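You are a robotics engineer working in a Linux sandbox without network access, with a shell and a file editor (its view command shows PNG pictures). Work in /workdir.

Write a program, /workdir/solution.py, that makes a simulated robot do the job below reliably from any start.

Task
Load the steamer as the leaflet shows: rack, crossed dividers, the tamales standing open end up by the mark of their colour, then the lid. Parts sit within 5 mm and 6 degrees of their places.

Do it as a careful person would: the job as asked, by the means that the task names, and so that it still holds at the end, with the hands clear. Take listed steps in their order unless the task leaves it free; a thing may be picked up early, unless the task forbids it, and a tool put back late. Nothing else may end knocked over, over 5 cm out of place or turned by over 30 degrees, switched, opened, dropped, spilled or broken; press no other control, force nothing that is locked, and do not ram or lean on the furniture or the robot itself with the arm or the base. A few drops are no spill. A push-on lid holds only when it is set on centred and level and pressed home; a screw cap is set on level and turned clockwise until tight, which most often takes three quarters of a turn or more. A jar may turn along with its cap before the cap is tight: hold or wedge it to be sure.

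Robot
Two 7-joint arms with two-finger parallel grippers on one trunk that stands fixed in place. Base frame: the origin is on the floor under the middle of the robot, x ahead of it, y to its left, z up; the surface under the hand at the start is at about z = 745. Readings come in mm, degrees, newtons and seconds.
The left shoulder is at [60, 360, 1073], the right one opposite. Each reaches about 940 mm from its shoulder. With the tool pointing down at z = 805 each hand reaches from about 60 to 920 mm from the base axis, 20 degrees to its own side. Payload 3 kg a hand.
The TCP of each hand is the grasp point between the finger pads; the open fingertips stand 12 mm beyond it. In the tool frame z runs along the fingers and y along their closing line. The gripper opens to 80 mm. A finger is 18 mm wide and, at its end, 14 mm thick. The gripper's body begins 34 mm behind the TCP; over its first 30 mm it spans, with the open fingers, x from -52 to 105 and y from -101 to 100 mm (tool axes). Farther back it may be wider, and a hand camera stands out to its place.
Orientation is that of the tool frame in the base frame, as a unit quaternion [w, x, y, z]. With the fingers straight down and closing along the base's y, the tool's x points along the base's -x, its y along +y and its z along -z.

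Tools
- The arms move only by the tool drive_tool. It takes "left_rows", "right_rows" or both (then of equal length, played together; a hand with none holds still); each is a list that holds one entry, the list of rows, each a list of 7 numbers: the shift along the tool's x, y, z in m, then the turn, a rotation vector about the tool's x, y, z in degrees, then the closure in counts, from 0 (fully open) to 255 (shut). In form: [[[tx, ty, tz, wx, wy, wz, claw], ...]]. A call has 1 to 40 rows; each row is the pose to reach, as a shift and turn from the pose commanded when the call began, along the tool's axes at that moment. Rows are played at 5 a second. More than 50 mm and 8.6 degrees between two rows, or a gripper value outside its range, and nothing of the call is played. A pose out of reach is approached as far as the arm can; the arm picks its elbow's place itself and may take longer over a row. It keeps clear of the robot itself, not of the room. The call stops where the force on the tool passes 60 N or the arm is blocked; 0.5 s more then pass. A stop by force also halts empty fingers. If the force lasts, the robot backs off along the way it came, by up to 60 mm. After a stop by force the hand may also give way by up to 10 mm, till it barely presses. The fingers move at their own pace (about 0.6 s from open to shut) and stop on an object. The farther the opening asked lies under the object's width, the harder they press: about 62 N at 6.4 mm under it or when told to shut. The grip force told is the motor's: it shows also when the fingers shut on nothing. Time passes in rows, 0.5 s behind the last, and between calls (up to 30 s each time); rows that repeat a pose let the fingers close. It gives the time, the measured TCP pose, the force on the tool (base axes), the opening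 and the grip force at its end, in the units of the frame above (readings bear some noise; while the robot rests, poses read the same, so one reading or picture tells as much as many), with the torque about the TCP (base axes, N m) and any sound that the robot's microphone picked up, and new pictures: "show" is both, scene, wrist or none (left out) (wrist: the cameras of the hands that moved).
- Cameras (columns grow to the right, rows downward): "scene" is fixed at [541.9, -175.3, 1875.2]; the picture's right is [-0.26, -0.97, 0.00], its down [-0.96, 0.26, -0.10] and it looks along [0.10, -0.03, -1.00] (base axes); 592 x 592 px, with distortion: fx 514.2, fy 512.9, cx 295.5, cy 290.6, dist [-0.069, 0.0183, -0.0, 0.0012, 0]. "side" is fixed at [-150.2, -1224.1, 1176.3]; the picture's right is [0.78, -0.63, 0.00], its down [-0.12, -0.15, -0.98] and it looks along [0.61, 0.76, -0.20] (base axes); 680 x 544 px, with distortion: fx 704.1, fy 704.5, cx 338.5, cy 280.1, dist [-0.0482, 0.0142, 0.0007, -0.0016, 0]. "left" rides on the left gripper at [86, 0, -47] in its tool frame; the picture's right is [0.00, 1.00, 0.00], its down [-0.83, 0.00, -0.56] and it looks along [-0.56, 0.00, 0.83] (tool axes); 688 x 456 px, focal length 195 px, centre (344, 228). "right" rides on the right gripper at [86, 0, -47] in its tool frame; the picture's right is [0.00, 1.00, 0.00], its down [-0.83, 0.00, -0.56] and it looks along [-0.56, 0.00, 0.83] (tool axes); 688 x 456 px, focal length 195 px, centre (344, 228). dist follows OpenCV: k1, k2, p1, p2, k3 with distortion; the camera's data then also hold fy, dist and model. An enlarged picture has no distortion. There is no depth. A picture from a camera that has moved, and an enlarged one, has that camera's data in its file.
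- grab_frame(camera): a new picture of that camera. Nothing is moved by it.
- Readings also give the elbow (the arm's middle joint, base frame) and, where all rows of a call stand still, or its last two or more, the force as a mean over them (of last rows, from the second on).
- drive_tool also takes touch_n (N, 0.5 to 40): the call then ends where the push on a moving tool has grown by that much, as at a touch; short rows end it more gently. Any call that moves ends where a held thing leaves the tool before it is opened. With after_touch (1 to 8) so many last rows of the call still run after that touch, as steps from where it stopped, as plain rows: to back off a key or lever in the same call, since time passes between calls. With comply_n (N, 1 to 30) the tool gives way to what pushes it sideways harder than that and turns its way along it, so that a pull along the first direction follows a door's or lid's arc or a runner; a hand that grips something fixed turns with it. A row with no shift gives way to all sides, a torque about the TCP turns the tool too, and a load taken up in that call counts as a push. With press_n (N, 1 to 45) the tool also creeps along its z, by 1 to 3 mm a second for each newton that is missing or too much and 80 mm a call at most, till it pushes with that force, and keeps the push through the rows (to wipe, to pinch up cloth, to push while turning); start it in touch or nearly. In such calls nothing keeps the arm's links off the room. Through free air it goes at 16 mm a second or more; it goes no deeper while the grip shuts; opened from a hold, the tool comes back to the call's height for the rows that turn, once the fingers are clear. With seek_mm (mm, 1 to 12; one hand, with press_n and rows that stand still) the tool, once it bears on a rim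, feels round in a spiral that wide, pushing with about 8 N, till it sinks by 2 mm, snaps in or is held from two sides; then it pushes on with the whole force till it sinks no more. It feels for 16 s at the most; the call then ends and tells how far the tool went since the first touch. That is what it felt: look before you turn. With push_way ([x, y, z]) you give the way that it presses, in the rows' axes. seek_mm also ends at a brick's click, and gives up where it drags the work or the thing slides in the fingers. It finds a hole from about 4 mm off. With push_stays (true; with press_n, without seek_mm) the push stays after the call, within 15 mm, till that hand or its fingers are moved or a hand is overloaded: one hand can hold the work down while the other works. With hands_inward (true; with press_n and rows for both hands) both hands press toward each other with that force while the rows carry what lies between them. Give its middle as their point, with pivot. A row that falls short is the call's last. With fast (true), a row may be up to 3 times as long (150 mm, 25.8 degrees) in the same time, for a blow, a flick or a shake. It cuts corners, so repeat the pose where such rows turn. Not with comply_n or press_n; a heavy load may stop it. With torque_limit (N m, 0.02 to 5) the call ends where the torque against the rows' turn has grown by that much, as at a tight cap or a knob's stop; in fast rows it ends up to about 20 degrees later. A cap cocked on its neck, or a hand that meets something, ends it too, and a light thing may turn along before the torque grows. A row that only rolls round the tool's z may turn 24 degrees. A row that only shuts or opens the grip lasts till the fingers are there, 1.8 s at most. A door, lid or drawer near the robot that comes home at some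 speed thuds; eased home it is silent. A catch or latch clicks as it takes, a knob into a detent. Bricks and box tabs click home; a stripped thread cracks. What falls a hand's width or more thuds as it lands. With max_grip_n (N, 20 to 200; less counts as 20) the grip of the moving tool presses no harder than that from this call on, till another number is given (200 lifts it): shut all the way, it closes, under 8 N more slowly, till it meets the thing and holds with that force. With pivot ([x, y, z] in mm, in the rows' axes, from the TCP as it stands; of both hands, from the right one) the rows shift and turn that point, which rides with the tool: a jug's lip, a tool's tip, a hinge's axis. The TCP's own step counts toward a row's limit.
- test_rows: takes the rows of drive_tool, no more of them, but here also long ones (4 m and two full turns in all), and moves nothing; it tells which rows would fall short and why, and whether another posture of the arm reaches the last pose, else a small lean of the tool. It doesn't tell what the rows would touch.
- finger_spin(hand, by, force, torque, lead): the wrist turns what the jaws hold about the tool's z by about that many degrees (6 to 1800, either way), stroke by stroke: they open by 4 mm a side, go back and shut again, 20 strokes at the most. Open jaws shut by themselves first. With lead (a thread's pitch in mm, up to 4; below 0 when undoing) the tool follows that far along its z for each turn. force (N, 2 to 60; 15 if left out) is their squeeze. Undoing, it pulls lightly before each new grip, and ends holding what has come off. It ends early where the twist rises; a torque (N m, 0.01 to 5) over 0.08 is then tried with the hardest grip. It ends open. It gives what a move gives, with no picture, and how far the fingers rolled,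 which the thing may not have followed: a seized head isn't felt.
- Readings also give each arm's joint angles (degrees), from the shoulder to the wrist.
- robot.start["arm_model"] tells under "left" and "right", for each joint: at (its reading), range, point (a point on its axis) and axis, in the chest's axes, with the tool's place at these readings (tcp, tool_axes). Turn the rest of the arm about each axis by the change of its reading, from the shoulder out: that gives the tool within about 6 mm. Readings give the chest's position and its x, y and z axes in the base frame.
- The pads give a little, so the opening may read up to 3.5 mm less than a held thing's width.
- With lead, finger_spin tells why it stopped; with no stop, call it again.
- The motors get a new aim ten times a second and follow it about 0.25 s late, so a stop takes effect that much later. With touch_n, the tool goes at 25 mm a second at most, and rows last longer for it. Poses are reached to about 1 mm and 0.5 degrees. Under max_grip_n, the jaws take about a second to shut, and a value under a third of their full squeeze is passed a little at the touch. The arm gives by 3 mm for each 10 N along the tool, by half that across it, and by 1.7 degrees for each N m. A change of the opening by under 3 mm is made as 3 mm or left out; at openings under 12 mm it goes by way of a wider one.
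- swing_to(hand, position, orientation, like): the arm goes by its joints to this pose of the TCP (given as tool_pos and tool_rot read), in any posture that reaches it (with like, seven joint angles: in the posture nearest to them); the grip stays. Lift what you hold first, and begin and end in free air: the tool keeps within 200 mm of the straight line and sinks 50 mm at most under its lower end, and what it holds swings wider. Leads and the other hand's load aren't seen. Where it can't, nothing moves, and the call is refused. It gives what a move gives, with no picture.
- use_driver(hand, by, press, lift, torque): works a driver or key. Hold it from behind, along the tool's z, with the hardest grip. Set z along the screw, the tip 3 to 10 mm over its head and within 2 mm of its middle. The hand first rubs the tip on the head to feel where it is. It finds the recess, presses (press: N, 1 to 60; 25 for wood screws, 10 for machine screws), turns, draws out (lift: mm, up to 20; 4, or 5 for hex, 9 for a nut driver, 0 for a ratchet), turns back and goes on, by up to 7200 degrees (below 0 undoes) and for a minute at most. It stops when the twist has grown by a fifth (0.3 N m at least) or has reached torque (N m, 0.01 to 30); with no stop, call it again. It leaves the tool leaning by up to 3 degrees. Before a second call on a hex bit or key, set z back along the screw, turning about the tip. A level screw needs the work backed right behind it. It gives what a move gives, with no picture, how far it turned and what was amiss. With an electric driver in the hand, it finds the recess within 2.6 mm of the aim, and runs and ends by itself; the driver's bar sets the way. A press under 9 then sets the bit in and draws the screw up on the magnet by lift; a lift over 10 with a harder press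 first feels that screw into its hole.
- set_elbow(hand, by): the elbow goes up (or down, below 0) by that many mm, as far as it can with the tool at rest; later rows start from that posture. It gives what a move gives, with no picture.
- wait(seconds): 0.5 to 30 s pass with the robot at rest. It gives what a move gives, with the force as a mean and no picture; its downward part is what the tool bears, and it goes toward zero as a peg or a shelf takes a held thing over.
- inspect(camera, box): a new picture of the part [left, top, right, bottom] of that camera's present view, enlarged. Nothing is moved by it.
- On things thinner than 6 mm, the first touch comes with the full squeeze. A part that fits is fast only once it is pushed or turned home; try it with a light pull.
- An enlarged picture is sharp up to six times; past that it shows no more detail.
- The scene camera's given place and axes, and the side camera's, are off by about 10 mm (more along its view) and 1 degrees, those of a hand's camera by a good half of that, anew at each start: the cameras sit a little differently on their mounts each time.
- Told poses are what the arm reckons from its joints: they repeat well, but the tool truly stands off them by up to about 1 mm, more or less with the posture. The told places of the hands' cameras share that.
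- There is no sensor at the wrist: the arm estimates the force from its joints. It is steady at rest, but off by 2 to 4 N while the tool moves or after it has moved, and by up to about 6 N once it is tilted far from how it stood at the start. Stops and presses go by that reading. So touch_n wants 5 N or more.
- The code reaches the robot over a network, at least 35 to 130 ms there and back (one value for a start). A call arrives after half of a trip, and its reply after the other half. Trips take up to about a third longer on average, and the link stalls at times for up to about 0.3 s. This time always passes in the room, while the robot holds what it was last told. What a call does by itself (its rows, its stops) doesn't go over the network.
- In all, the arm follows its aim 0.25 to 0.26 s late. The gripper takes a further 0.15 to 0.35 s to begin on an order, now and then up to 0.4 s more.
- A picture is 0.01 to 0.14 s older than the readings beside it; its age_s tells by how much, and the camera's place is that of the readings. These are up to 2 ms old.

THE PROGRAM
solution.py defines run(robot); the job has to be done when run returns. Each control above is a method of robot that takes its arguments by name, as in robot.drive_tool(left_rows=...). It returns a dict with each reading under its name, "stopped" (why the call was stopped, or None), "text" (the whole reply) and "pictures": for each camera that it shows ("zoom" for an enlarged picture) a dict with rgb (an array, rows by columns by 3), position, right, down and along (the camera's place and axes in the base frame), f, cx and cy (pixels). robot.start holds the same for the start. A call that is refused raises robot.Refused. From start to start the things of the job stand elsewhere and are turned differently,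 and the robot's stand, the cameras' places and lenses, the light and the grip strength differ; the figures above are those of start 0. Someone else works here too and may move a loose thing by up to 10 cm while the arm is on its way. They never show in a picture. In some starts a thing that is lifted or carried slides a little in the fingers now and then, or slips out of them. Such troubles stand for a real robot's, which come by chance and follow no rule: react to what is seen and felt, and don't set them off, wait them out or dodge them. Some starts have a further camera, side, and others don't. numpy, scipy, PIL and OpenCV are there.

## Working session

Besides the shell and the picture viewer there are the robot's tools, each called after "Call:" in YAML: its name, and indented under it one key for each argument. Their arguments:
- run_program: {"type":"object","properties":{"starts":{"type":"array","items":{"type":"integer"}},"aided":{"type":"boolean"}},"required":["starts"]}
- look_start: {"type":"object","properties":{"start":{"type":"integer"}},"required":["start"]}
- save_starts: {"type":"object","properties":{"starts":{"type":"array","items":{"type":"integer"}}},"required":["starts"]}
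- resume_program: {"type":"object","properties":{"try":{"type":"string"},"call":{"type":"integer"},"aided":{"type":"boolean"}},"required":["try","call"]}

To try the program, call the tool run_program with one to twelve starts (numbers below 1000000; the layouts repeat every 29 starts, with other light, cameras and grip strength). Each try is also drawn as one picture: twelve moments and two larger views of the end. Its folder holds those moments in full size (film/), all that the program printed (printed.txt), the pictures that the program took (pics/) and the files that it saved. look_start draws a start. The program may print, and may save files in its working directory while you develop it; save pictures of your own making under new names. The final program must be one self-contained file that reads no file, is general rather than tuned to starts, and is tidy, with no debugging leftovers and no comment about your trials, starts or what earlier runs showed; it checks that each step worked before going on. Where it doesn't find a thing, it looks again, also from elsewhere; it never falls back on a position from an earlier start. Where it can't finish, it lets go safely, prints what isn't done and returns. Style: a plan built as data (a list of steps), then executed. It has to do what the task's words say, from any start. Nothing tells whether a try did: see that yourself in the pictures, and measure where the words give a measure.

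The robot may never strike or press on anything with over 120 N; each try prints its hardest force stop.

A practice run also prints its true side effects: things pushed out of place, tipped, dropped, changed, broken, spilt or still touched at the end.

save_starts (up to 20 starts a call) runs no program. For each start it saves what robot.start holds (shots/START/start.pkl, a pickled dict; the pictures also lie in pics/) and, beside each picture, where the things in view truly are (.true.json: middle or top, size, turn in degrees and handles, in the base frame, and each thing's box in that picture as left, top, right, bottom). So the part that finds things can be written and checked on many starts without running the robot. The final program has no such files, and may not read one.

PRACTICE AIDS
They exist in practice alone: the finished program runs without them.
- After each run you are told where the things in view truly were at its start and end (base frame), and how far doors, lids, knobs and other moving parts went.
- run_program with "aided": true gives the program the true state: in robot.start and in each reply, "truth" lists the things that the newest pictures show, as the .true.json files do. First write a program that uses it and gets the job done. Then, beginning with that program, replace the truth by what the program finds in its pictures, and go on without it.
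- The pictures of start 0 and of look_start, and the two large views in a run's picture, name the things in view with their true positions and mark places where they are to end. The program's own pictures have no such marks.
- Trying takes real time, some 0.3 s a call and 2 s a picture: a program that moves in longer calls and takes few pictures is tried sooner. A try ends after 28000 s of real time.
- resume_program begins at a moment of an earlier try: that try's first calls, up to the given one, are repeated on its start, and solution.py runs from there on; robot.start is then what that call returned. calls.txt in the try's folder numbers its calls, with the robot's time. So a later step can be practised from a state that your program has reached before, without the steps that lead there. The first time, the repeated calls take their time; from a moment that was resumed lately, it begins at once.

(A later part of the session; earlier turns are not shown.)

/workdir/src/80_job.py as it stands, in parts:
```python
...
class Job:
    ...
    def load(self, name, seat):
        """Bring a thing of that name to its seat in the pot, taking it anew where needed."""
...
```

```bash
cd /workdir && cat src/50_view.py src/80_job.py
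```

```text
# ---------------------------------------------------------------------------
# Pictures
# ---------------------------------------------------------------------------

class View:
    """A picture with the pose of its camera: as told, and as corrected."""

    def __init__(self, camera, picture, correction):
        self.camera, self.rgb = camera, np.asarray(picture["rgb"])
        self.told = shift(*picture["position"])
        axes = np.transpose([picture["right"], picture["down"], picture["along"]])
        self.told[:3, :3] = Rotation.from_matrix(axes).as_matrix()
        self.pose = self.told @ correction
        self.focal = np.array([picture["f"], picture.get("fy", picture["f"])])
        self.centre = np.array([picture["cx"], picture["cy"]])
        self.distortion = picture.get("dist")
        self.size = np.array(self.rgb.shape[1::-1])

    def project(self, points, pose=None):
        own = apply(inv(self.pose if pose is None else pose), points)
        flat = own[..., :2] / np.maximum(own[..., 2:], 5)
        if self.distortion is not None:
            k1, k2, p1, p2, k3 = self.distortion
            r2 = dot(flat, flat)[..., None]
            flat = (flat * (1 + r2 * (k1 + r2 * (k2 + r2 * k3)) + 2 * flat @ [[p2], [p1]])
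                    + r2 * [p2, p1])
        return flat * self.focal + self.centre


class Camera:
    def __init__(self, robot, name, arm=None):
        self.robot, self.name, self.arm = robot, name, arm
        self.correction = np.eye(4)
        self.first = self.whole()
        self.mount = inv(self.carrier()) @ self.first.told

    def carrier(self):
        return self.arm.pose if self.arm else np.eye(4)

    def whole(self):
        picture = self.robot.grab_frame(camera=self.name)["pictures"][self.name]
        return View(self.name, picture, self.correction)

    def look_at(self, points):
        """A picture, enlarged as far as it still holds the points."""
        size = self.first.size
        pixels = self.first.project(points, self.carrier() @ self.mount @ self.correction)
        pixels = np.clip(pixels.reshape(-1, 2), 0, size)
        half = max(np.max(np.ptp(pixels, axis=0) / size), 1 / 6) * size / 2
        if half[0] > 0.45 * size[0]:
            return self.whole()
        middle = np.clip((pixels.min(axis=0) + pixels.max(axis=0)) / 2, half, size - half)
        corners = np.r_[middle - half, middle + half].astype(int).tolist()
        picture = self.robot.inspect(camera=self.name, box=corners)["pictures"]["zoom"]
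        return View(self.name, picture, self.correction)

    def look(self, *things, margin=15):
        return self.look_at(np.concatenate([thing.hull(margin) for thing in things]))


# ---------------------------------------------------------------------------
# The job
# ---------------------------------------------------------------------------

ATTEMPTS = 3  # at each step

Step = namedtuple("Step", "words action details")


class Job:
    def __init__(self, robot):
        self.arms = {side: Arm(robot, side) for side in SHOULDERS}
        self.eyes = Eyes(robot, self.arms)
        self.bench = None

    def park(self, arm):
        """Hold the hand in front of its shoulder, its camera facing the pot."""
        if not arm.parked:
            place = SHOULDERS[arm.side] * [1, 1.05, 1] + [290, 0, 15]
            yaw = heading(place_of(self.bench.pot.pose) - place)
            arm.travel(self.bench, tool_pose(place, 0.8 * yaw, -15))
            arm.parked = True

    def use(self, side):
        for other in self.arms.values():
            if other.side != side:
                self.park(other)
        return self.arms[side]

    def survey(self):
        self.bench = self.eyes.survey(self)

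    def slide_pot(self):
        bench, pot = self.bench, self.bench.pot
        goal = loading_spot(bench)
        if gap(pot.pose, goal) < 6:
            return
        side, pick = best_slide(bench, goal)
        arm = self.use(side)
        self.approach(arm, pot, pick, 3.5)
        arm.grip(pot.squeeze)
        if not 1.5 < arm.width < 7:
            raise Setback("the fingers missed the pot's rim")
        way = (place_of(goal) - place_of(pot.pose)) * [1, 1, 0]
        arm.go(shift(*way) @ arm.aim, pace=8, touch_n=28)
        pot.pose = shift(*way) @ pot.pose
        arm.release()
        arm.go(raised(arm.aim, 75), pace=20)
        self.eyes.measure(pot, [self.eyes.look(arm, pot)])
        if gap(pot.pose, goal) > 10:
            raise Setback("the pot did not follow")

    def approach(self, arm, thing, pick, width):
        """Bring the open fingers round a thing, by what the hand's camera shows of it."""
        hold = inv(thing.pose) @ pick
        arm.rise(self.bench)
        arm.open_to(width + APPROACH_PLAY)
        arm.travel(self.bench, raised(pick, 60))
        views = []
        for height in (22, 0):
            views.append(self.eyes.look(arm, thing))
            self.eyes.measure(thing, views)
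            if gap(thing.pose @ hold, pick) > 8:
                raise Setback("the %s is not where it was" % thing.name)
            arm.go(raised(thing.pose @ hold, height), pace=12, touch_n=8)
        self.eyes.measure(thing, views + [self.eyes.look(arm, thing)])
        arm.settle(thing.pose @ hold, touch_n=8)

    def take(self, thing, move):
        arm = self.use(move.side)
        self.approach(arm, thing, move.pick, move.grasp.width)
        hold = inv(thing.pose) @ arm.pose
        arm.grip(thing.squeeze)
        if abs(arm.width - move.grasp.width) > min(4, 0.6 * move.grasp.width):
            raise Setback("the fingers missed the %s" % thing.name)
        arm.held, arm.hold, thing.seat = thing, hold, None
        arm.go(raised(arm.aim, 35), pace=10)
        self.eyes.measure_held(arm)
        return arm

    def release_pose(self, arm, target, falls):
        """The pose in which the held thing is let go, over its target."""
        grasp = Grasp(arm.hold, arm.width, 0)
        cost, _, tool = best_release(self.bench, arm.side, arm.held, [(target, 0.0, falls)], grasp)
        if cost == np.inf:
            raise Setback("the %s cannot be set down as it is held" % arm.held.name)
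        return tool @ inv(arm.hold)

    def set_aside(self, arm, target):
        thing = arm.held
        release = self.release_pose(arm, target, (1.0, 3.0))
        arm.travel(self.bench, raised(release, 40) @ arm.hold)
        self.eyes.measure_held(arm)
        arm.settle(raised(release, 35) @ arm.hold)
        arm.try_go(release @ arm.hold, pace=5, touch_n=6)
        arm.release()
        arm.go(raised(arm.aim, 50), pace=15)
        self.eyes.measure(thing, [self.eyes.look(arm, thing)])

    def set_in(self, arm, seat):
        bench, pot, thing = self.bench, self.bench.pot, arm.held
        for _ in range(3):
            before = pot.pose
            release = inv(pot.pose) @ self.release_pose(arm, pot.pose @ seat, thing.falls)
            entry = raised(release, pot.scale * (pot.height + 8) - release[2, 3])
            over = raised(pot.pose @ entry @ arm.hold, 14)
            if thing.radius > 60 and not isinstance(thing, Divider):
                beside = np.array([over @ shift(y=y) for y in (-190, 190)])
                beside = np.concatenate([shift(-back) @ beside for back in (0, 40, 80, 120)])
                arm.travel(bench, beside[np.argmax(room_at(bench, arm.side, beside, 30, [thing]) > 1.5)])
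                self.eyes.measure_held(arm, pot)
            arm.travel(bench, over)
            self.eyes.measure_held(arm, pot)
            if gap(before, pot.pose) < 4:
                break
        arm.settle(pot.pose @ entry @ arm.hold)
        self.eyes.measure_held(arm, pot)
        arm.try_go(pot.pose @ release @ arm.hold, pace=7, touch_n=6)
        self.eyes.measure_held(arm, pot)
        if thing.pose[2, 3] > (pot.pose @ release)[2, 3] + 4:
            print("stuck", thing.pose[2, 3] - (pot.pose @ release)[2, 3])
        arm.release()
        thing.pose = moved_to(thing.pose, place_of(pot.pose @ seat))
        arm.go(raised(arm.aim, 60), pace=15)
        self.eyes.measure(thing, [self.eyes.look(arm, pot)])
        thing.seat = seat

    def load(self, name, seat):
        """Bring a thing of that name to its seat in the pot, taking it anew where needed."""
        bench = self.bench
        for _ in range(4):
            place = bench.pot.pose @ seat
            loose = [thing for thing in bench.named(name) if thing.seat is None]
            thing = min(loose, key=lambda one: best_moves(
                bench, one, [one.pose], [(place, 0.0, one.falls)])[0].cost)
            move = next_move(bench, thing, place)
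            if move.cost == np.inf:
                raise GiveUp("no grasp brings the %s to its place" % name)
            arm = self.take(thing, move)
            if np.allclose(move.target, place):
                return self.set_in(arm, seat)
            self.set_aside(arm, move.target)

    def recover(self):
        for arm in self.arms.values():
            if not arm.parked:
                if arm.held and arm.width > 1:
                    raise GiveUp("still held")
                if arm.opening == 0:
                    arm.release()
                self.park(arm)
        self.eyes.look_again(self)

    def do(self, step):
        for attempt in range(ATTEMPTS):
            try:
                if attempt:
                    self.recover()
                return step.action(self, *step.details)
            except Setback as setback:
                print("%s: %s" % (step.words, setback))
        raise GiveUp("it failed %d times" % ATTEMPTS)


def make_plan(pot):
    parts = pot.part_seats()
    plan = [Step("slide the pot within reach", Job.slide_pot, ())]
    for name in ("rack", "lower divider", "upper divider"):
        plan.append(Step("put in the " + name, Job.load, (name, parts[name])))
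    for colour in pot.marks:
        for number, seat in enumerate(pot.tamal_seats(colour), 1):
            plan.append(Step("stand %s tamal %d" % (colour, number), Job.load, (colour + " tamal", seat)))
    plan.append(Step("put on the lid", Job.load, ("lid", parts["lid"])))
    return plan


def run(robot):
    job = Job(robot)
    job.survey()
    for step in make_plan(job.bench.pot):
        try:
            job.do(step)
        except GiveUp as why:
            print("not done:", step.words, why)
            return
    job.recover()
```

```bash
cd /workdir && cat dev/log.py dev/stub.py dev/truthworld.py dev/lib.py dev/ed.py dev/fake.py dev/plan_all.py; tail -75 solution.py; ls runs
```

```text
# ---- development logging ----
import pickle, sys, time
LOG = open('log.txt', 'w')
np.set_printoptions(precision=1, suppress=True, linewidth=220)
def note(*a):
    print(*a, file=LOG, flush=True)
class Spy:
    def __init__(s, robot):
        s.robot = robot; s.start = robot.start; s.Refused = robot.Refused; s.n = 0; s.job = None; s.focus = None
    def __getattr__(s, name):
        def call(**kw):
            r = getattr(s.robot, name)(**kw); s.n += 1; s.last = r
            f = sys._getframe(1); st = []
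            while f: st.append(f.f_code.co_name); f = f.f_back
            st = [x for x in st[:st.index('_run') if '_run' in st else None] if x not in ('drive', 'try_go', 'go', 'do', 'load', 'look_at', 'look', 'whole', 'run', '<module>', '_app', '_run_code', '_run_module_as_main')][:3]
            if name in ('inspect', 'grab_frame'):
                p = dict(r['pictures']['zoom' if name == 'inspect' else kw['camera']]); rgb = p.pop('rgb'); j = s.job
                p.update(cam=kw['camera'], truth=r.get('truth'), stack=st, png=cv2.imencode('.png', rgb)[1])
                if j:
                    p['arms'] = {k: (a.pose, a.width, a.held and j.bench.things.index(a.held), a.hold) for k, a in j.arms.items()}
                    p['corr'] = {k: c.correction for k, c in j.eyes.cameras.items()}
                    if j.bench: p['bench'] = (j.bench.pose, j.bench.scale, [(t.name, t.pose, t.seat) for t in j.bench.things]); p['focus'] = getattr(s, 'focus', None)
                pickle.dump(p, open('p%04d.pkl' % s.n, 'wb')); note(s.n, name, kw['camera'], *st)
            else:
                side = kw.get('hand') or ('left' if 'left_rows' in kw else 'right')
                extra = [l[:110] for l in r['text'].split('\n') if l.strip() and not l.startswith(('left_', 'right_', 'chest', 'time_s', 'truth')) and 'joints allow' not in l and 'stops so' not in l]
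                note(s.n, r['time_s'], side[0], *st, np.array(r[side + '_tool_pos']), 'F', np.array(r[side + '_wrist_force']), 'w', r[side + '_gripper_width'], 'q', np.round(r[side + '_joint angles']).astype(int), *extra)
                if r['stopped'] or any('ound' in e or 'thud' in e for e in extra): print('  !', s.n, side, *st, np.array(r[side + '_wrist_force']), [e[:50] for e in extra][:2])
            return r
        return call
_job_init = Job.__init__
def _init(self, robot):
    _job_init(self, robot); robot.job = self
Job.__init__ = _init
_approach = Job.approach
def _app(self, arm, thing, *a):
    SPY.focus = self.bench.things.index(thing); note('== approach', thing.name, arm.side, 'lean', round(180 - lean_of(a[0])))
    return _approach(self, arm, thing, *a)
Job.approach = _app
_run = run
def run(robot):
    global SPY
    SPY = Spy(robot)
    _run(SPY)


class Eyes:
    def __init__(self, robot, arms):
        self.robot = robot; self.arms = arms
        self.cameras = {n: Camera(robot, n, arms.get(n)) for n in ('scene', 'left', 'right')}
    def tag(self, v):
        v.truth = self.robot.last['truth']; return v
    def survey(self, job):
        seen = {(t['name'], tuple(t['centre'])): t for t in self.robot.start['truth']}
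        job.bench = self.bench = b = true_bench(list(seen.values()))
        for side, sg in (('right', -1), ('left', 1)):
            arm = job.use(side)
            for x, y, z, yaw in ((-260, 250, 260, 0), (-120, 225, 250, 0), (-210, 110, 250, 0)):
                c = np.array([tool_pose(place_of(b.at(x - d, sg * y, z)), yaw) for d in range(0, 200, 15)])
                arm.travel(b, c[np.argmax(room_at(b, side, c, 80) > 2)]); self.cameras[side].whole()
                if x == -260: self.cameras[side].look_at(apply(arm.pose, grid((-14, 14), (-62, 62), (-12, 16))))
        job.recover()
        return b
    def look(self, arm, *things):
        return self.tag(self.cameras[arm.side].look(*things))
    def find(self, thing, T):
        c = [t for t in T if t['name'].endswith(thing.name)]
        return min(c, key=lambda t: norm(t['centre'] - thing.middle(thing.pose)), default=None)
    def measure(self, thing, views):
        if thing.name == 'lid':
            v = views[-1]; top = thing.pose @ shift(z=38 * thing.scale); g = grid(np.arange(-40, 40, .5), np.arange(-40, 40, .5), [0])
            uv = v.project(apply(top, g)).astype(np.float32).reshape(160, 160, 2)
            m = cv2.remap(v.rgb, uv, None, 1, borderMode=cv2.BORDER_REPLICATE).astype(np.float32); m = m[..., 0] * 2 - m[..., 2]
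            d = cv2.GaussianBlur(m, (0, 0), 16)[30:-30, 30:-30]; i = np.unravel_index(d.argmin(), d.shape); e = g.reshape(160, 160, 3)[30:-30, 30:-30][i]
            note('lid', e); thing.pose = thing.pose @ shift(*e) if len(views) == 1 else thing.pose; return
        t = self.find(thing, views[-1].truth)
        if t is None: raise Setback('no truth for ' + thing.name)
        e = t['centre'] - thing.middle(thing.pose); note('   truth', thing.name, e, t['tilt'], t['yaw'])
        if sys._getframe(1).f_code.co_name in ('set_in', 'set_aside'): print(thing.name[0], *e.round().astype(int), t['tilt'], end='; ')
        if norm(e) > 5 and thing.name == 'pot': print('\n pot moved', SPY.n, e, t['yaw'])
        elif norm(e) > 20: raise Setback('%s moved by %s at call %d' % (thing.name, e, SPY.n))
        thing.pose = shift(*e * [1, 1, abs(e[2]) > 2]) @ thing.pose
        if thing.name == 'pot': thing.pose = moved_to(true_pose(t, self.bench), place_of(thing.pose))
    def measure_held(self, arm, pot=None):
        thing = arm.held; v = self.look(arm, *([thing] + [pot] * bool(pot)))
        if pot and 'tamal' not in thing.name: self.cameras['left' if arm.side == 'right' else 'right'].look(thing, pot)
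        if pot and self.find(pot, v.truth): self.measure(pot, [v])
        t = self.find(thing, v.truth)
        if t:
            e = t['centre'] - thing.middle(thing.pose); note('   held', thing.name, e, t['tilt'], t['yaw'])
            if norm(e) > 2.5: print('\n  held', SPY.n, thing.name, 'tool', e @ arm.pose[:3, :3], t['tilt'], arm.width)
            if 1.5 < norm(e) < 25: thing.pose = shift(*e) @ thing.pose; arm.hold = inv(thing.pose) @ arm.pose
        if arm.width < 1: raise Setback('dropped %s %d' % (thing.name, SPY.n))
    def look_again(self, job):
        b = self.bench; v = self.tag(self.cameras['scene'].whole())
        for y in (200, -200): self.cameras['scene'].look_at(apply(b.pose, grid((-280, 110), (y - 250, y + 250), (0, 100))))
        self.cameras['scene'].look(b.pot, margin=30)
        T = list(v.truth)
        for thing in sorted([t for t in b.things if self.find(t, T)], key=lambda t: norm(self.find(t, T)['centre'] - t.middle(t.pose))):
            t = self.find(thing, T)
            if t is None: print('lost', thing.name); continue
            T.remove(t)
            if norm(t['centre'] - thing.middle(thing.pose)) > 4:
                print('  now', t['name'], apply(inv(b.pose), t['centre']).round(), t['tilt']); thing.pose = true_pose(t, b)
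                if t['tilt'] > 12: thing.seat = np.eye(4); raise RuntimeError("lying")


def true_pose(t, bench):
    c = np.array(t['centre'], float); h = t['size'][2] if t['tilt'] < 12 else max(t['size'])
    if 'tamal' in t['name']: h = 103 * bench.scale
    yaw = t['yaw'] + (90 if 'pot' in t['name'] else 0)
    if 'tamal' in t['name'] and t['tilt'] > 12:
        return moved_to(bench.pose, c) @ turn(x=-t['tilt']) @ shift(z=-h / 2)
    return shift(*c) @ turn(z=yaw) @ shift(z=-h / 2)


def true_bench(T):
    D = sorted([t for t in T if 'divider' in t['name']], key=lambda t: t['name'])
    lo, up = [np.array(t['centre']) for t in D]
    O = (lo + up) / 2; k = np.mean([D[0]['size'][0] / 162] + [max(t['size']) / 233.3 for t in T if 'pot' in t['name']])
    O[2] = np.mean([t['centre'][2] - k * h / 2 for t in T for n, h in (('pot', 150), ('rack', 52), ('divider', 93)) if n in t['name']] + [D[0]['foot_top_z'][0]])
    b = Bench(shift(*O) @ turn(z=heading(lo - up) - 90), k)
    for t in T:
        n = t['name'].replace('steamer ', '')
        b.things.append(Tamal(n.split()[0], true_pose(t, b), k) if 'tamal' in n else {'pot': Pot, 'rack': Rack}.get(n, Divider)(n, true_pose(t, b), k))
    b.things.append(Lid('lid', b.at(-2, -272), k))
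    return b
import glob,sys
sys.path.insert(0,'/workdir/dev')
for _f in sorted(glob.glob('/workdir/src/*.py'))+['/workdir/dev/truthworld.py']: exec(compile(open(_f).read(),_f,'exec'))
import pickle,time
np.set_printoptions(precision=2,suppress=True,linewidth=200)
def old(s,n,corr=np.eye(4)):
    p=pickle.load(open(f'/workdir/runs/011_start{s}/{n}.pkl','rb'));return View(p['cam'],p,corr)
def oldbench(s): return true_bench(pickle.load(open(f'/workdir/runs/011_start{s}/truth.pkl','rb')))
def dots(im,uv,c=(255,0,0),r=1):
    for u in np.reshape(uv,(-1,2)):
        if np.all(abs(u)<5000):
            if r: cv2.circle(im,tuple(np.round(u*16).astype(int).tolist()),int(16*r),c,-1,cv2.LINE_AA,4)
            elif 0<=u[0]<im.shape[1]-1 and 0<=u[1]<im.shape[0]-1: im[round(u[1]),round(u[0])]=c
    return im
def sheet(name,ims,cols,w=None):
    if w: ims=[cv2.resize(i,(w,round(w*i.shape[0]/i.shape[1])),interpolation=cv2.INTER_AREA if w<i.shape[1] else cv2.INTER_CUBIC) for i in ims]
    H=max(i.shape[0] for i in ims);W=max(i.shape[1] for i in ims);o=np.zeros((H*-(-len(ims)//cols),W*cols,3),np.uint8)
    for n,i in enumerate(ims): o[n//cols*H:,n%cols*W:][:i.shape[0],:i.shape[1]]=i if i.ndim==3 else i[...,None]
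    cv2.imwrite(f'/workdir/v/{name}.png',o[...,::-1])
def label(im,t): cv2.putText(im,str(t),(3,16),0,.55,(0,0,0),3);cv2.putText(im,str(t),(3,16),0,.55,(255,255,255),1);return im
def ed(p,*pairs):
    p='/workdir/'+p;s=open(p).read()
    for a,b in zip(pairs[::2],pairs[1::2]):
        if isinstance(a,tuple):
            i=s.index(a[0]);j=s.index(a[1],i+1) if a[1] else len(s);s=s[:i]+b+s[j:]
        else:
            assert s.count(a)>=1,('missing',a);s=s.replace(a,b)
    open(p,'w').write(s)
import sys,os,pickle,numpy as np,runpy,io,contextlib,traceback
sys.path.insert(0,'/workdir/dev');import layouts
from scipy.spatial.transform import Rotation as R
class Fake:
    class Refused(Exception):pass
    def __init__(s,n):
        os.chdir('/workdir');s.start=pickle.load(open(f'shots/{n}/start.pkl','rb'));s.T=s.start['truth']=layouts.load(n);s.P={};s.w={};s.h={};s.t=0
        for a in('left','right'):
            q=s.start[a+'_tool_rot'];P=np.eye(4);P[:3,:3]=R.from_quat(q[1:]+q[:1]).as_matrix();P[:3,3]=s.start[a+'_tool_pos'];s.P[a]=P;s.w[a]=80;s.h[a]=None
    def drive_tool(s,**kw):
        a='left' if 'left_rows' in kw else 'right';rows=np.array(kw[a+'_rows'][0]);assert len(rows)<=40
        z=np.vstack([np.zeros(7),rows]);r=R.from_rotvec(z[:,3:6],degrees=True);s.t+=.5+.2*len(rows)
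        assert np.linalg.norm(np.diff(z[:,:3],axis=0),axis=1).max()<.05 and np.degrees((r[:-1].inv()*r[1:]).magnitude()).max()<8.6
        D=np.eye(4);D[:3,:3]=r[-1].as_matrix();D[:3,3]=rows[-1,:3]*1000;P=s.P[a]=s.P[a]@D
        if rows[-1,6]==255 and not s.h[a]:
            j=s.g['SPY'];th=j.job.bench.things[j.focus];t=j.job.eyes.find(th,s.T) or {'name':'lid','centre':[0,0,0],'tilt':0}
            s.h[a]=(t,np.linalg.inv(P)@[*t['centre'],1],th);s.w[a]={'pot':3.5,'ack':14,'der':2,'lid':30,'mal':24 if t['tilt']<12 else 31}[th.name[-3:]]
        if s.h[a]:
            t,o,th=s.h[a];t['centre']=list((P@o)[:3])
            if rows[-1,6]<255:
                s.h[a]=None;t['tilt']=round(np.degrees(np.arccos(min(1,th.pose[2,2]))));b=s.g['SPY'].job.bench
                if 'rack' in t['name']: t['centre'][2]=b.level(29.5)
                elif th.pose[2,3]>b.level(25): t['centre'][2]=b.level(29.5+th.height/2)
        if rows[-1,6]<255:s.w[a]=80*(1-rows[-1,6]/255)
        q=R.from_matrix(P[:3,:3]).as_quat()
        return {a+'_elbow':[60,360 if a=='left' else -360,1073],a+'_tool_pos':P[:3,3].copy(),a+'_tool_rot':[q[3],*q[:3]],a+'_gripper_width':s.w[a],a+'_wrist_force':[0,0,0],a+'_joint angles':[0],'stopped':None,'text':'','time_s':s.t}
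    def grab_frame(s,camera,box=None):
        p=dict(s.start['pictures'][camera]);p['rgb']=p['rgb']*0+50;return {'pictures':{camera:p,'zoom':p},'truth':[dict(t) for t in s.T]}
    inspect=grab_frame
def one(n):
    f=Fake(n);g={};src=open('/workdir/solution.py').read().replace("thing.pose @ shift(*e) if len(views) == 1 else thing.pose","thing.pose").replace("print(thing.name[0], *e.round().astype(int), t['tilt'], end='; ')","pass")
    os.makedirs(f'/tmp/f{n}',exist_ok=True);os.chdir(f'/tmp/f{n}');o=io.StringIO()
    with contextlib.redirect_stdout(o):
        try: exec(compile(src,'solution.py','exec'),g);f.g=g;g['run'](f)
        except Exception: print(traceback.format_exc()[-200:])
    return f'{n} t={f.t:.0f} calls={g["SPY"].n} '+o.getvalue()[-700:]
if __name__=='__main__':
    from multiprocessing import Pool
    for r in Pool(2).imap(one,[int(a) for a in sys.argv[1:]] or range(29)): print(r,flush=True)
from lib import *
import layouts
def one(s):
    b=true_bench(layouts.load(s));k=b.scale;t0=time.time()
    b.pot.pose=loading_spot(b)
    steps=[('rack',shift(z=3.5*k)),('lower divider',shift(z=29.5*k)@turn(z=90)),('upper divider',shift(z=29.5*k))]
    for c,a in Pot.marks.items():
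        for x,y in((20.3,60.5),(60.5,20.3),(26,26)): steps.append((c+' tamal',turn(z=a-45)@shift(x*k,y*k,29.5*k)))
    steps.append(('lid',shift(z=145*k)))
    out=[str((apply(inv(b.pose),place_of(b.pot.pose))[:2]/k).round())]
    for n,seat in steps:
        place=b.pot.pose@seat
        c=[t for t in b.named(n) if t.seat is None]
        t=min(c,key=lambda t:best_moves(b,t,[t.pose],[(place,0,t.falls)])[0].cost) if len(c)>1 else c[0]
        for i in range(4):
            m=next_move(b,t,place)
            if m.cost==np.inf: out.append(n[0]+':FAIL');break
            fin=np.allclose(m.target,place)
            _,_,tool=best_release(b,m.side,t,[(m.target,0,t.falls)],m.grasp)
            if 'tamal' not in n or m.cost>11 or not fin: out.append(f"{n[0]}{m.side[0].upper()}{180-lean_of(m.pick):.0f}x{m.grasp.hold[0,3]:.0f}"+(f"f{(tool@inv(m.grasp.hold))[2,3]-place[2,3]:.0f}c{m.cost:.0f}" if fin else f"->{180-lean_of(tool):.0f}{apply(inv(b.pose),t.middle(m.target)).round().astype(int)}c{m.cost:.0f}"))
            t.pose=m.target
            if fin:break
        t.pose=place;t.seat=seat
    return f'{s} {time.time()-t0:.0f}s '+' '.join(out)
if __name__=='__main__':
    from multiprocessing import Pool
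    for r in Pool(2).imap(one,[int(a) for a in sys.argv[1:]] or range(29)): print(r,flush=True)
            print("not done:", step.words, why)
            return
    job.recover()


# ---- development logging ----
import pickle, sys, time
LOG = open('log.txt', 'w')
np.set_printoptions(precision=1, suppress=True, linewidth=220)
def note(*a):
    print(*a, file=LOG, flush=True)
class Spy:
    def __init__(s, robot):
        s.robot = robot; s.start = robot.start; s.Refused = robot.Refused; s.n = 0; s.job = None; s.focus = None
    def __getattr__(s, name):
        def call(**kw):
            r = getattr(s.robot, name)(**kw); s.n += 1; s.last = r
            f = sys._getframe(1); st = []
            while f: st.append(f.f_code.co_name); f = f.f_back
            st = [x for x in st[:st.index('_run') if '_run' in st else None] if x not in ('drive', 'try_go', 'go', 'do', 'load', 'look_at', 'look', 'whole', 'run', '<module>', '_app', '_run_code', '_run_module_as_main')][:3]
            if name in ('inspect', 'grab_frame'):
                p = dict(r['pictures']['zoom' if name == 'inspect' else kw['camera']]); rgb = p.pop('rgb'); j = s.job
                p.update(cam=kw['camera'], truth=r.get('truth'), stack=st, png=cv2.imencode('.png', rgb)[1])
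                if j:
                    p['arms'] = {k: (a.pose, a.width, a.held and j.bench.things.index(a.held), a.hold) for k, a in j.arms.items()}
                    p['corr'] = {k: c.correction for k, c in j.eyes.cameras.items()}
                    if j.bench: p['bench'] = (j.bench.pose, j.bench.scale, [(t.name, t.pose, t.seat) for t in j.bench.things]); p['focus'] = getattr(s, 'focus', None)
                pickle.dump(p, open('p%04d.pkl' % s.n, 'wb')); note(s.n, name, kw['camera'], *st)
            else:
                side = kw.get('hand') or ('left' if 'left_rows' in kw else 'right')
                extra = [l[:110] for l in r['text'].split('\n') if l.strip() and not l.startswith(('left_', 'right_', 'chest', 'time_s', 'truth')) and 'joints allow' not in l and 'stops so' not in l]
                note(s.n, r['time_s'], side[0], *st, np.array(r[side + '_tool_pos']), 'F', np.array(r[side + '_wrist_force']), 'w', r[side + '_gripper_width'], 'q', np.round(r[side + '_joint angles']).astype(int), *extra)
                if r['stopped'] or any('ound' in e or 'thud' in e for e in extra): print('  !', s.n, side, *st, np.array(r[side + '_wrist_force']), [e[:50] for e in extra][:2])
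            return r
        return call
_job_init = Job.__init__
def _init(self, robot):
    _job_init(self, robot); robot.job = self
Job.__init__ = _init
_approach = Job.approach
def _app(self, arm, thing, *a):
    SPY.focus = self.bench.things.index(thing); note('== approach', thing.name, arm.side, 'lean', round(180 - lean_of(a[0])))
    return _approach(self, arm, thing, *a)
Job.approach = _app
_run = run
def run(robot):
    global SPY
    SPY = Spy(robot)
    _run(SPY)
def _run(robot):
    job = Job(robot)
    seen = {(t['name'], tuple(t['centre'])): t for t in robot.start['truth']}
    job.bench = job.eyes.bench = b = true_bench(list(seen.values()))
    arm = job.use('right')
    T = [t for t in b.things if 'tamal' in t.name and apply(inv(b.pose), place_of(t.pose))[1] < 0][:6]
    out=[]
    for i, t in enumerate(T):
        g = t.from_above((10,10,20,10,10,20)[i],0)
        c, p = best_holds(b, 'right', t, t.pose[None], g, 40, 0)
        arm.rise(b); arm.open_to(40); arm.travel(b, p[0]); arm.settle(p[0])
        if i == 4: arm.drive([arm.aim], max_grip_n=20)
        o = []
        for w in np.arange((27 if i%3<2 else 30) * b.scale, 15, -0.5):
            arm.open_to(38); arm.opening = w; arm.drive([arm.aim] * (1 if i==3 else 5))
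            f = robot.last['right_finger_force']; s='%.1f/%.1f/%.1f' % (w, arm.width, f); w0=arm.width
            arm.drive([arm.aim]*2); f2 = robot.last['right_finger_force']
            if abs(f2-f)>0.6 or abs(w0-arm.width)>.15: s+='>%.1f/%.1f' % (arm.width, f2)
            o.append(s)
            if max(f,f2) > (3,9,9,9,9,9)[i]: break
        arm.try_go(raised(arm.aim, 12), pace=5); o.append('up %.1f/%.1f' % (arm.width, robot.last['right_finger_force']))
        e = job.eyes.find(t, job.eyes.look(arm, t).truth)
        arm.try_go(raised(arm.aim, -11), pace=5); arm.open_to(40)
        out.append((t.name, *o, e['centre'] - t.middle(t.pose), e['tilt']))
    arm.rise(b)
    for o in out: print(*o)
003_start0
004_start1
005_start1
005_start18
005_start24
006_start0
007_start0
008_start0
009_start0
010_start0
011_start0
011_start1
011_start18
011_start21
011_start23
011_start28
011_start4
011_start6
011_start7
011_start9
012_start0
013_start0
014_start28
014_start5
015_start0
015_start14
015_start18
015_start24
015_start3
015_start4
015_start5
015_start7
016_start3
016_start7
017_start3
017_start7
```

```bash
cd /workdir && cat runs/017_start7/printed.txt | cut -c1-420; cat runs/017_start3/printed.txt | cut -c1-420
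```

```text
  ! 343 right [-0.5 -0.4  3.3] ['stopped in row 4 (right hand): the held thing left']
green tamal 28.7/29.0/0.0 28.2/28.1/0.2 27.7/27.8/0.0 27.2/26.8/0.1 26.7/26.8/0.0 26.2/25.8/0.0 25.7/25.8/0.1 25.2/25.0/0.6 24.7/25.1/0.5 24.2/24.5/0.9 23.7/24.1/1.1 23.2/23.8/1.5 22.7/23.7/1.8 22.2/23.3/3.4 up 23.3/3.0 [ 0.  0. 12.] 0
green tamal 28.7/28.3/0.0 28.2/28.3/0.6 27.7/27.6/1.0 27.2/27.4/0.0 26.7/26.4/0.1 26.2/26.4/0.0 25.7/25.4/0.4 25.2/25.5/0.0 24.7/24.5/0.1 24.2/24.5/0.3 23.7/23.8/0.3 23.2/23.4/1.7 22.7/23.2/2.0>23.2/2.6 22.2/23.1/2.0 21.7/22.7/3.1 21.2/22.6/3.9 20.7/22.6/3.8 20.2/22.4/5.1 19.7/22.2/5.7 19.2/22.1/6.5 18.7/22.0/6.9 18.2/21.4/8.0 17.7/21.4/8.4 17.2/20.9/9.1 up 20.9/8.6 [ 0. -1. 12.] 1
red tamal 31.9/31.9/0.1 31.4/31.2/0.7 30.9/31.3/0.1 30.4/30.6/0.2 29.9/30.1/0.5 29.4/29.8/1.6 28.9/29.7/1.1 28.4/29.6/2.2 27.9/29.2/2.9 27.4/29.0/4.5>29.0/3.9 26.9/28.8/4.8 26.4/28.7/5.2 25.9/28.3/5.5 25.4/28.0/5.7 24.9/27.5/6.2>27.5/5.6 24.4/27.0/6.5 23.9/26.7/6.0>26.7/6.7 23.4/26.4/6.7 22.9/25.8/7.4>25.8/6.7 22.4/25.6/6.9 21.9/25.2/7.0 21.4/24.3/8.8 20.9/23.9/8.5 20.4/23.9/8.5 19.9/23.4/8.7 up 23.4/9.4 [ 0.  0. 12.
pink tamal 28.7/28.4/0.3 28.2/28.5/0.0 27.7/27.7/0.8 27.2/27.1/1.1>27.1/0.3 26.7/25.2/17.3>27.1/0.1 up 27.1/0.0 [0. 0. 0.] 0
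yellow tamal 28.7/29.1/0.1 28.2/28.1/0.5 27.7/28.1/0.0 27.2/27.4/0.4 26.7/26.8/0.9 26.2/26.5/1.7>26.5/2.4 25.7/26.3/1.6 25.2/26.2/2.1 24.7/25.7/2.8 24.2/25.5/4.4>25.5/3.8 23.7/25.4/3.9>25.4/4.5 23.2/25.2/4.6 22.7/24.6/5.8 22.2/24.1/5.6>24.1/6.5 21.7/23.9/6.1 21.2/23.8/6.0 20.7/23.5/6.7 20.2/23.2/7.0 19.7/22.3/7.4 19.2/22.3/7.2 18.7/22.0/6.7 18.2/21.3/8.6 17.7/21.1/8.2 17.2/20.8/8.6 16.7/20.3/8.8 16.2/20.0/9.2 up 20.0
yellow tamal 31.9/32.0/0.1 31.4/31.0/0.1 30.9/31.0/0.1 30.4/30.3/0.7 29.9/25.8/10.7>30.0/0.0 up 30.0/0.1 [0. 0. 0.] 0
  ! 72 right [0.4 0.8 2. ] ['stopped in row 5 (right hand): the held thing left']
  ! 81 right [0.6 0.7 1.9] ['stopped in row 3 (right hand): the held thing left']
  ! 90 right [0.4 0.9 2. ] ['stopped in row 5 (right hand): the held thing left']
  ! 153 right [0.9 1.3 1.3] ['stopped in row 3 (right hand): the held thing left']
green tamal 27.7/27.9/0.2 27.2/27.0/0.0 26.7/27.0/0.0 26.2/26.4/2.2 25.7/26.1/4.0 up 26.1/4.3 [ 0.  0. 12.] 1
green tamal 27.7/28.1/0.3 27.2/27.0/0.8 26.7/26.7/2.0>26.7/2.8 26.2/25.4/9.8 up 25.4/9.9 [ 0.  0. 11.] 0
red tamal 30.7/30.4/0.0 30.2/30.4/0.1 29.7/29.8/1.7>29.8/2.5 29.2/29.4/3.9 28.7/29.2/4.4 28.2/29.1/4.9>29.1/5.9 27.7/27.4/0.1 27.2/27.6/0.1 26.7/26.8/1.4 26.2/26.4/3.1 25.7/26.3/4.3>26.3/4.9 25.2/26.1/5.2 24.7/24.4/0.1>25.0/2.8 24.2/24.6/4.7 23.7/24.4/5.2 23.2/24.4/5.4>24.4/6.2 22.7/24.1/8.9>24.1/8.2 22.2/23.8/10.6>23.8/11.4 up 23.8/11.1 [-1.  0. 12.] 2
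pink tamal 27.7/27.8/0.0 27.2/27.0/0.8 26.7/27.0/1.2>27.0/0.4 26.2/26.5/2.8>26.5/1.9 25.7/26.3/4.1 25.2/26.1/5.6>26.3/5.5 24.7/25.6/8.7>25.6/9.6 up 25.6/9.4 [-1.  0. 13.] 1
yellow tamal 27.7/27.6/0.3 27.2/28.6/0.3 26.7/26.4/4.7 26.2/25.6/9.5 up 25.6/9.5 [ 0.  0. 12.] 1
yellow tamal 30.7/30.6/0.4 30.2/31.6/0.0 29.7/29.2/4.3 29.2/29.6/2.3 28.7/29.2/3.7 28.2/28.3/9.8 up 28.3/10.3 [ 0.  0. 12.] 0
```

```bash
cd /workdir && ls runs/017_start7 | head -20; head -c 1200 runs/017_start7/calls.txt; echo; cat runs/016_start7/printed.txt | cut -c1-500; cat runs/016_start3/printed.txt | cut -c1-500; for s in 0 3 4 5 7 14 18; do echo -n "$s: "; grep " take " runs/015_start$s/log.txt | grep -o " w [0-9.]*" | tr -d 'w\n'; echo; done
```

```text
calls.txt
film
film.png
log.txt
p0001.pkl
p0002.pkl
p0003.pkl
p0051.pkl
p0131.pkl
p0213.pkl
p0235.pkl
p0323.pkl
p0346.pkl
pics
printed.txt
solution.py
1 0.1 s grab_frame
2 0.2 s grab_frame
3 0.4 s grab_frame
4 2.8 s drive_tool
5 4.0 s drive_tool
6 10.9 s drive_tool
7 12.7 s drive_tool
8 13.6 s drive_tool
9 15.4 s drive_tool
10 16.4 s drive_tool
11 17.6 s drive_tool
12 19.4 s drive_tool
13 20.4 s drive_tool
14 21.6 s drive_tool
15 24.3 s drive_tool
16 25.3 s drive_tool
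17 26.8 s drive_tool
18 28.8 s drive_tool
19 29.8 s drive_tool
20 30.8 s drive_tool
21 32.6 s drive_tool
22 33.6 s drive_tool
23 34.8 s drive_tool
24 36.8 s drive_tool
25 37.8 s drive_tool
26 39.2 s drive_tool
27 41.0 s drive_tool
28 42.0 s drive_tool
29 43.2 s drive_tool
30 45.1 s drive_tool
31 46.1 s drive_tool
32 47.3 s drive_tool
33 49.1 s drive_tool
34 50.1 s drive_tool
35 51.3 s drive_tool
36 53.3 s drive_tool
37 54.3 s drive_tool
38 55.4 s drive_tool
39 57.4 s drive_tool
40 58.4 s drive_tool
41 59.6 s drive_tool
42 61.6 s drive_tool
43 62.6 s drive_tool
44 63.9 s drive_tool
45 65.9 s drive_tool
46 66.9 s drive_tool
47 68.1 s drive_tool
48 70.1 s drive_tool
49 71.1 s drive_tool
50 72.5 s drive_tool
51 72.6 s inspect
52 74.1 s drive_tool
53 75.1 s drive_tool
54 76.9 s drive_tool
55 82.0 s drive_tool
56 87.0 s drive_tool
57 88.8 s drive_tool
58 89.7 s drive_tool
green tamal 27.7/22.8/10.3 up 27.8/0.1 [0. 0. 0.] 0
  ! 61 right [-1.2  0.6  3.8] ['stopped in row 2 (right hand): the held thing left']
green tamal 27.2/27.4/0.9 26.7/26.9/1.0 26.2/26.6/1.6 25.7/26.5/1.5 25.2/26.4/1.9 24.7/26.0/3.5 24.2/26.0/3.6 23.7/25.6/6.0 23.2/25.5/5.6 22.7/25.2/5.4 22.2/25.0/5.5 21.7/24.2/6.6 21.2/23.6/6.8 20.7/20.6/3.1 20.2/21.2/2.7 19.7/21.1/2.4 19.2/20.6/4.4 18.7/20.6/4.1 18.2/20.7/4.2 17.7/20.4/6.0 17.2/20.2/8.1 up 20.2/8.0 [ 0.  0. 12.] 1
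  ! 95 right [0.1 2.6 2.1] ['stopped in row 2 (right hand): the held thing left']
red tamal 27.2/26.1/2.4 26.7/23.1/12.1 up 26.6/0.0 [0. 0. 0.] 0
pink tamal 27.2/27.4/1.2 26.7/26.9/1.6 26.2/26.7/1.7 25.7/26.7/2.6 25.2/26.2/2.6 24.7/26.0/4.3 24.2/26.1/4.2 23.7/26.1/3.9 23.2/25.6/5.5 22.7/25.4/5.5 22.2/25.1/6.1 21.7/24.3/6.7 21.2/23.5/6.9 20.7/23.3/7.1 20.2/22.9/7.3 19.7/22.7/6.8 19.2/22.4/7.8 18.7/19.5/2.1 18.2/19.5/2.2 17.7/19.0/3.3 17.2/19.0/3.5 16.7/19.0/3.5 16.2/18.7/6.5 15.7/18.6/6.4 15.2/18.5/8.6 up 18.5/8.1 [-1.  0. 12.] 0
  ! 181 right [0.3 1.1 2.5] ['stopped in row 2 (right hand): the held thing left']
  ! 227 right [-0.6  1.   2. ] ['stopped in row 2 (right hand): the held thing left']
yellow tamal 27.2/27.3/1.4 26.7/22.9/12.4 23.7/23.7/0.6 23.2/19.5/13.1 20.7/20.9/1.6 20.2/20.7/1.5 19.7/20.3/1.3 19.2/20.3/2.5 18.7/19.9/3.4 18.2/19.8/4.3 17.7/19.7/3.6 17.2/19.5/5.9 16.7/19.5/5.8 16.2/19.2/7.7 15.7/19.2/8.2 15.2/15.1/14.4 up 14.9/13.7 [ 1.  1. 11.] 0
green tamal 26.7/26.5/3.3 26.2/25.4/8.9 up 25.4/9.3 [ 0.  0. 12.] 0
green tamal 26.7/26.7/1.7 26.2/25.4/8.9 up 25.4/8.9 [ 0.  0. 11.] 0
  ! 55 right [-0.2  0.7  0.6] ['stopped in row 2 (right hand): the held thing left']
  ! 59 right [-0.8  0.7  0.1] ['stopped in row 2 (right hand): the held thing left']
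red tamal 26.7/26.7/1.2 26.2/26.3/3.8 25.7/26.1/4.6 25.2/21.4/36.0 up 24.8/0.0 [-1.  0.  0.] 0
  ! 81 right [ 0.8 -0.1  2.4] ['stopped in row 2 (right hand): the held thing left']
pink tamal 27.2/26.9/0.8 26.2/25.5/9.0 25.7/26.3/3.9 25.2/21.6/37.0 up 25.0/0.0 [-1.  0.  0.] 0
  ! 101 right [0.8 2.  2. ] ['stopped in row 2 (right hand): the held thing left']
  ! 104 right [1.1 2.  1.7] ['stopped in row 1 (right hand): the held thing left']
Traceback (most recent call last):
  File "solution.py", line 992, in run
    _run(SPY)
    ~~~~^^^^^
  File "solution.py", line 1009, in _run
    arm.go(raised(arm.aim, 12), pace=5); o.append('up %.1f/%.1f' % (arm.width, robot.last['right_finger_force']))
    ~~~~~~^^^^^^^^^^^^^^^^^^^^^^^^^^^^^
  File "solution.py", line 558, in go
    raise Setback("the %s hand met something" % self.side)
<run_path>.Setback: the right hand met something
0:   29.7  29.7  29.7  29.7
3:   30.8  30.8  30.8  30.8  30.8  30.8  30.8  30.8  14.2  14.2  20.2  20.2  20.2  20.2  20.2  20.2  2.0  2.0  18.2  18.2  18.2  18.2  18.2  18.2  18.2  2.0  2.0  41.0  41.0  41.0  41.0  41.0  41.0  41.0  24.6  24.6  40.6  40.6  40.6  40.6  40.6  40.6  24.6  24.6  40.6  40.6  40.6  40.6  40.6  40.6  24.4  24.4  40.4  40.4  40.4  40.4  40.4  40.4  40.4  24.4  24.4  40.6  40.6  40.6  40.6  40.6  40.6  24.7  24.7
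4:   29.7  29.7  29.7  29.7  29.7  29.7  13.8  13.8
5:   30.4  30.4  30.4  30.4  30.4  30.4  30.4  30.4  14.0  14.0  18.3  18.3  18.3  18.3  18.3  18.3  1.6  1.6  17.9  17.9  17.9  17.9  17.9  17.9  2.0  2.0  40.6  40.6  40.6  40.6  40.6  40.6  24.6  24.6  40.6  40.6  40.6  40.6  40.6  40.6  24.6  24.6  40.2  40.2  40.2  40.2
7:   31.2  31.2  31.2  31.2  31.2  31.2  31.2  31.2  15.2  15.2  21.2  18.2  18.2  18.2  18.2  18.2  18.2  2.3  2.3  18.2  18.2  18.2  18.2  18.2  18.2  2.3  2.3  41.6  41.6  41.6  41.6  41.6  41.6  17.8  41.3  41.3  41.3  41.3  41.3  41.3  11.7  41.6  41.6  41.6  41.6  41.6  41.6  11.6
14:   31.0  31.0  31.0  31.0  31.0  31.0  31.0  31.0  15.0  15.0  18.2  18.2  18.2  18.2  18.2  18.2  2.0  1.4  17.8  17.8  17.8  17.8  17.8  17.8  2.2  2.2  41.3  41.3  41.3  41.3  41.3  41.3  41.3  21.6  16.2  41.0  41.0  41.0  41.0  41.0  41.0  21.8  18.5  40.9  40.9  40.9  40.9  40.9  40.9  40.9  21.7  18.6  40.7  40.7  40.7  40.7  40.7  40.7  21.0  41.3  41.3  41.3  41.3  41.3  41.3  19.2  40.7  40.7  40.7  40.7  40.7  40.7  40.7  18.1
18:   31.2  31.2  31.2  31.2  31.2  31.2  14.8  14.8  20.5  20.5  20.5  20.5  20.5  2.1  2.1  18.2  18.2  18.2  18.2  18.2  18.2  1.8  1.8  41.9  41.9  41.9  41.9  41.9  41.9  41.9  41.9  41.9  41.9  41.9  41.9  41.9  20.8
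```

```bash
cd /workdir && python3 -c "
import pickle
for s in (0,3,7,14):
    p=pickle.load(open(f'shots/{s}/start.pkl','rb'))
    print(s,[k for k in p.keys()]) if s==0 else 0
    print(len(p['text']), repr(p['text'][-300:]))
"; ls shots/7 shots/7/pics; python3 -c "
import json
for s in (3,7):
  t=json.load(open(f'/workdir/shots/{s}/pics/000_scene.true.json'))
  t=t if isinstance(t,list) else t.get('things',t)
  for x in t:
    if 'tamal' in x['name']: print(s,x['name'],x['size'],x['yaw'],end=' | ')
  print()
"
```

```text
0 ['stopped', 'text', 'time_s', 'left_tool_pos', 'left_tool_rot', 'left_wrist_force', 'left_moment', 'left_gripper_width', 'left_finger_force', 'left_joint angles', 'left_elbow', 'right_tool_pos', 'right_tool_rot', 'right_wrist_force', 'right_moment', 'right_gripper_width', 'right_finger_force', 'right_joint angles', 'right_elbow', 'chest position', 'chest axes', 'pictures', 'arm_model']
696 '0, 0.0, 0.0]\nright_moment: [0.0, 0.0, 0.0]\nright_gripper_width: 80.0\nright_finger_force: 0.0\nright_joint angles: [-3.1, -12.5, -0.3, 126.8, -0.1, 65.7, -3.4]\nright_elbow: [72.0, -361.1, 1398.8]\nchest position: [0.0, -0.0, 1073.1]\nchest axes: [[1.0, -0.0002, 0.0], [0.0002, 1.0, 0.0], [0.0, 0.0, 1.0]]'
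693 '0.0, 0.0, 0.0]\nright_moment: [0.0, 0.0, 0.0]\nright_gripper_width: 80.0\nright_finger_force: 0.0\nright_joint angles: [9.7, -10.6, 5.6, 127.5, 1.2, 63.1, 14.7]\nright_elbow: [80.9, -348.0, 1399.0]\nchest position: [-0.0, -0.1, 1072.9]\nchest axes: [[1.0, -0.0003, 0.0], [0.0003, 1.0, 0.0], [0.0, 0.0, 1.0]]'
692 '0.0, 0.0, 0.0]\nright_moment: [0.0, 0.0, 0.0]\nright_gripper_width: 80.0\nright_finger_force: 0.1\nright_joint angles: [11.2, 12.0, 4.7, 97.2, -1.1, 70.8, 16.1]\nright_elbow: [202.1, -325.0, 1365.0]\nchest position: [0.0, -0.1, 1073.0]\nchest axes: [[1.0, 0.0003, 0.0], [-0.0003, 1.0, 0.0], [0.0, 0.0, 1.0]]'
682 't_force: [0.0, 0.0, 0.0]\nright_moment: [0.0, 0.0, 0.0]\nright_gripper_width: 80.0\nright_finger_force: 0.1\nright_joint angles: [4.6, 1.0, 5.1, 106.7, -0.1, 72.3, 9.7]\nright_elbow: [146.8, -346.1, 1387.0]\nchest position: [0.1, 0.2, 1072.9]\nchest axes: [[1.0, 0.0, 0.0], [0.0, 1.0, 0.0], [0.0, 0.0, 1.0]]'
shots/7:
pics
start.pkl

shots/7/pics:
000_left.json
000_left.png
000_left.true.json
000_right.json
000_right.png
000_right.true.json
000_scene.json
000_scene.png
000_scene.true.json
000_side.json
000_side.png
000_side.true.json
3 green tamal [34.0, 34.0, 106.0] -91.0 | 3 green tamal [34.0, 34.0, 106.0] -91.0 | 3 green tamal [34.0, 34.0, 106.0] -91.0 | 3 red tamal [34.0, 34.0, 106.0] -91.0 | 3 red tamal [34.0, 34.0, 106.0] -91.0 | 3 red tamal [34.0, 34.0, 106.0] -91.0 | 3 pink tamal [34.0, 34.0, 106.0] -91.0 | 3 pink tamal [34.0, 34.0, 106.0] 142.0 | 3 pink tamal [34.0, 34.0, 106.0] -91.0 | 3 yellow tamal [34.0, 34.0, 106.0] -84.0 | 3 yellow tamal [34.0, 34.0, 106.0] -91.0 | 3 yellow tamal [34.0, 34.0, 106.0] -91.0 | 
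7 green tamal [35.0, 35.0, 110.0] 136.0 | 7 green tamal [35.0, 35.0, 110.0] -90.0 | 7 green tamal [35.0, 35.0, 110.0] -90.0 | 7 red tamal [35.0, 35.0, 110.0] -90.0 | 7 red tamal [35.0, 35.0, 110.0] -90.0 | 7 red tamal [35.0, 35.0, 110.0] -90.0 | 7 pink tamal [35.0, 35.0, 110.0] -90.0 | 7 pink tamal [35.0, 35.0, 110.0] -178.0 | 7 pink tamal [35.0, 35.0, 110.0] -90.0 | 7 yellow tamal [35.0, 35.0, 110.0] -106.0 | 7 yellow tamal [35.0, 35.0, 110.0] -90.0 | 7 yellow tamal [35.0, 35.0, 110.0] -90.0 | 
```

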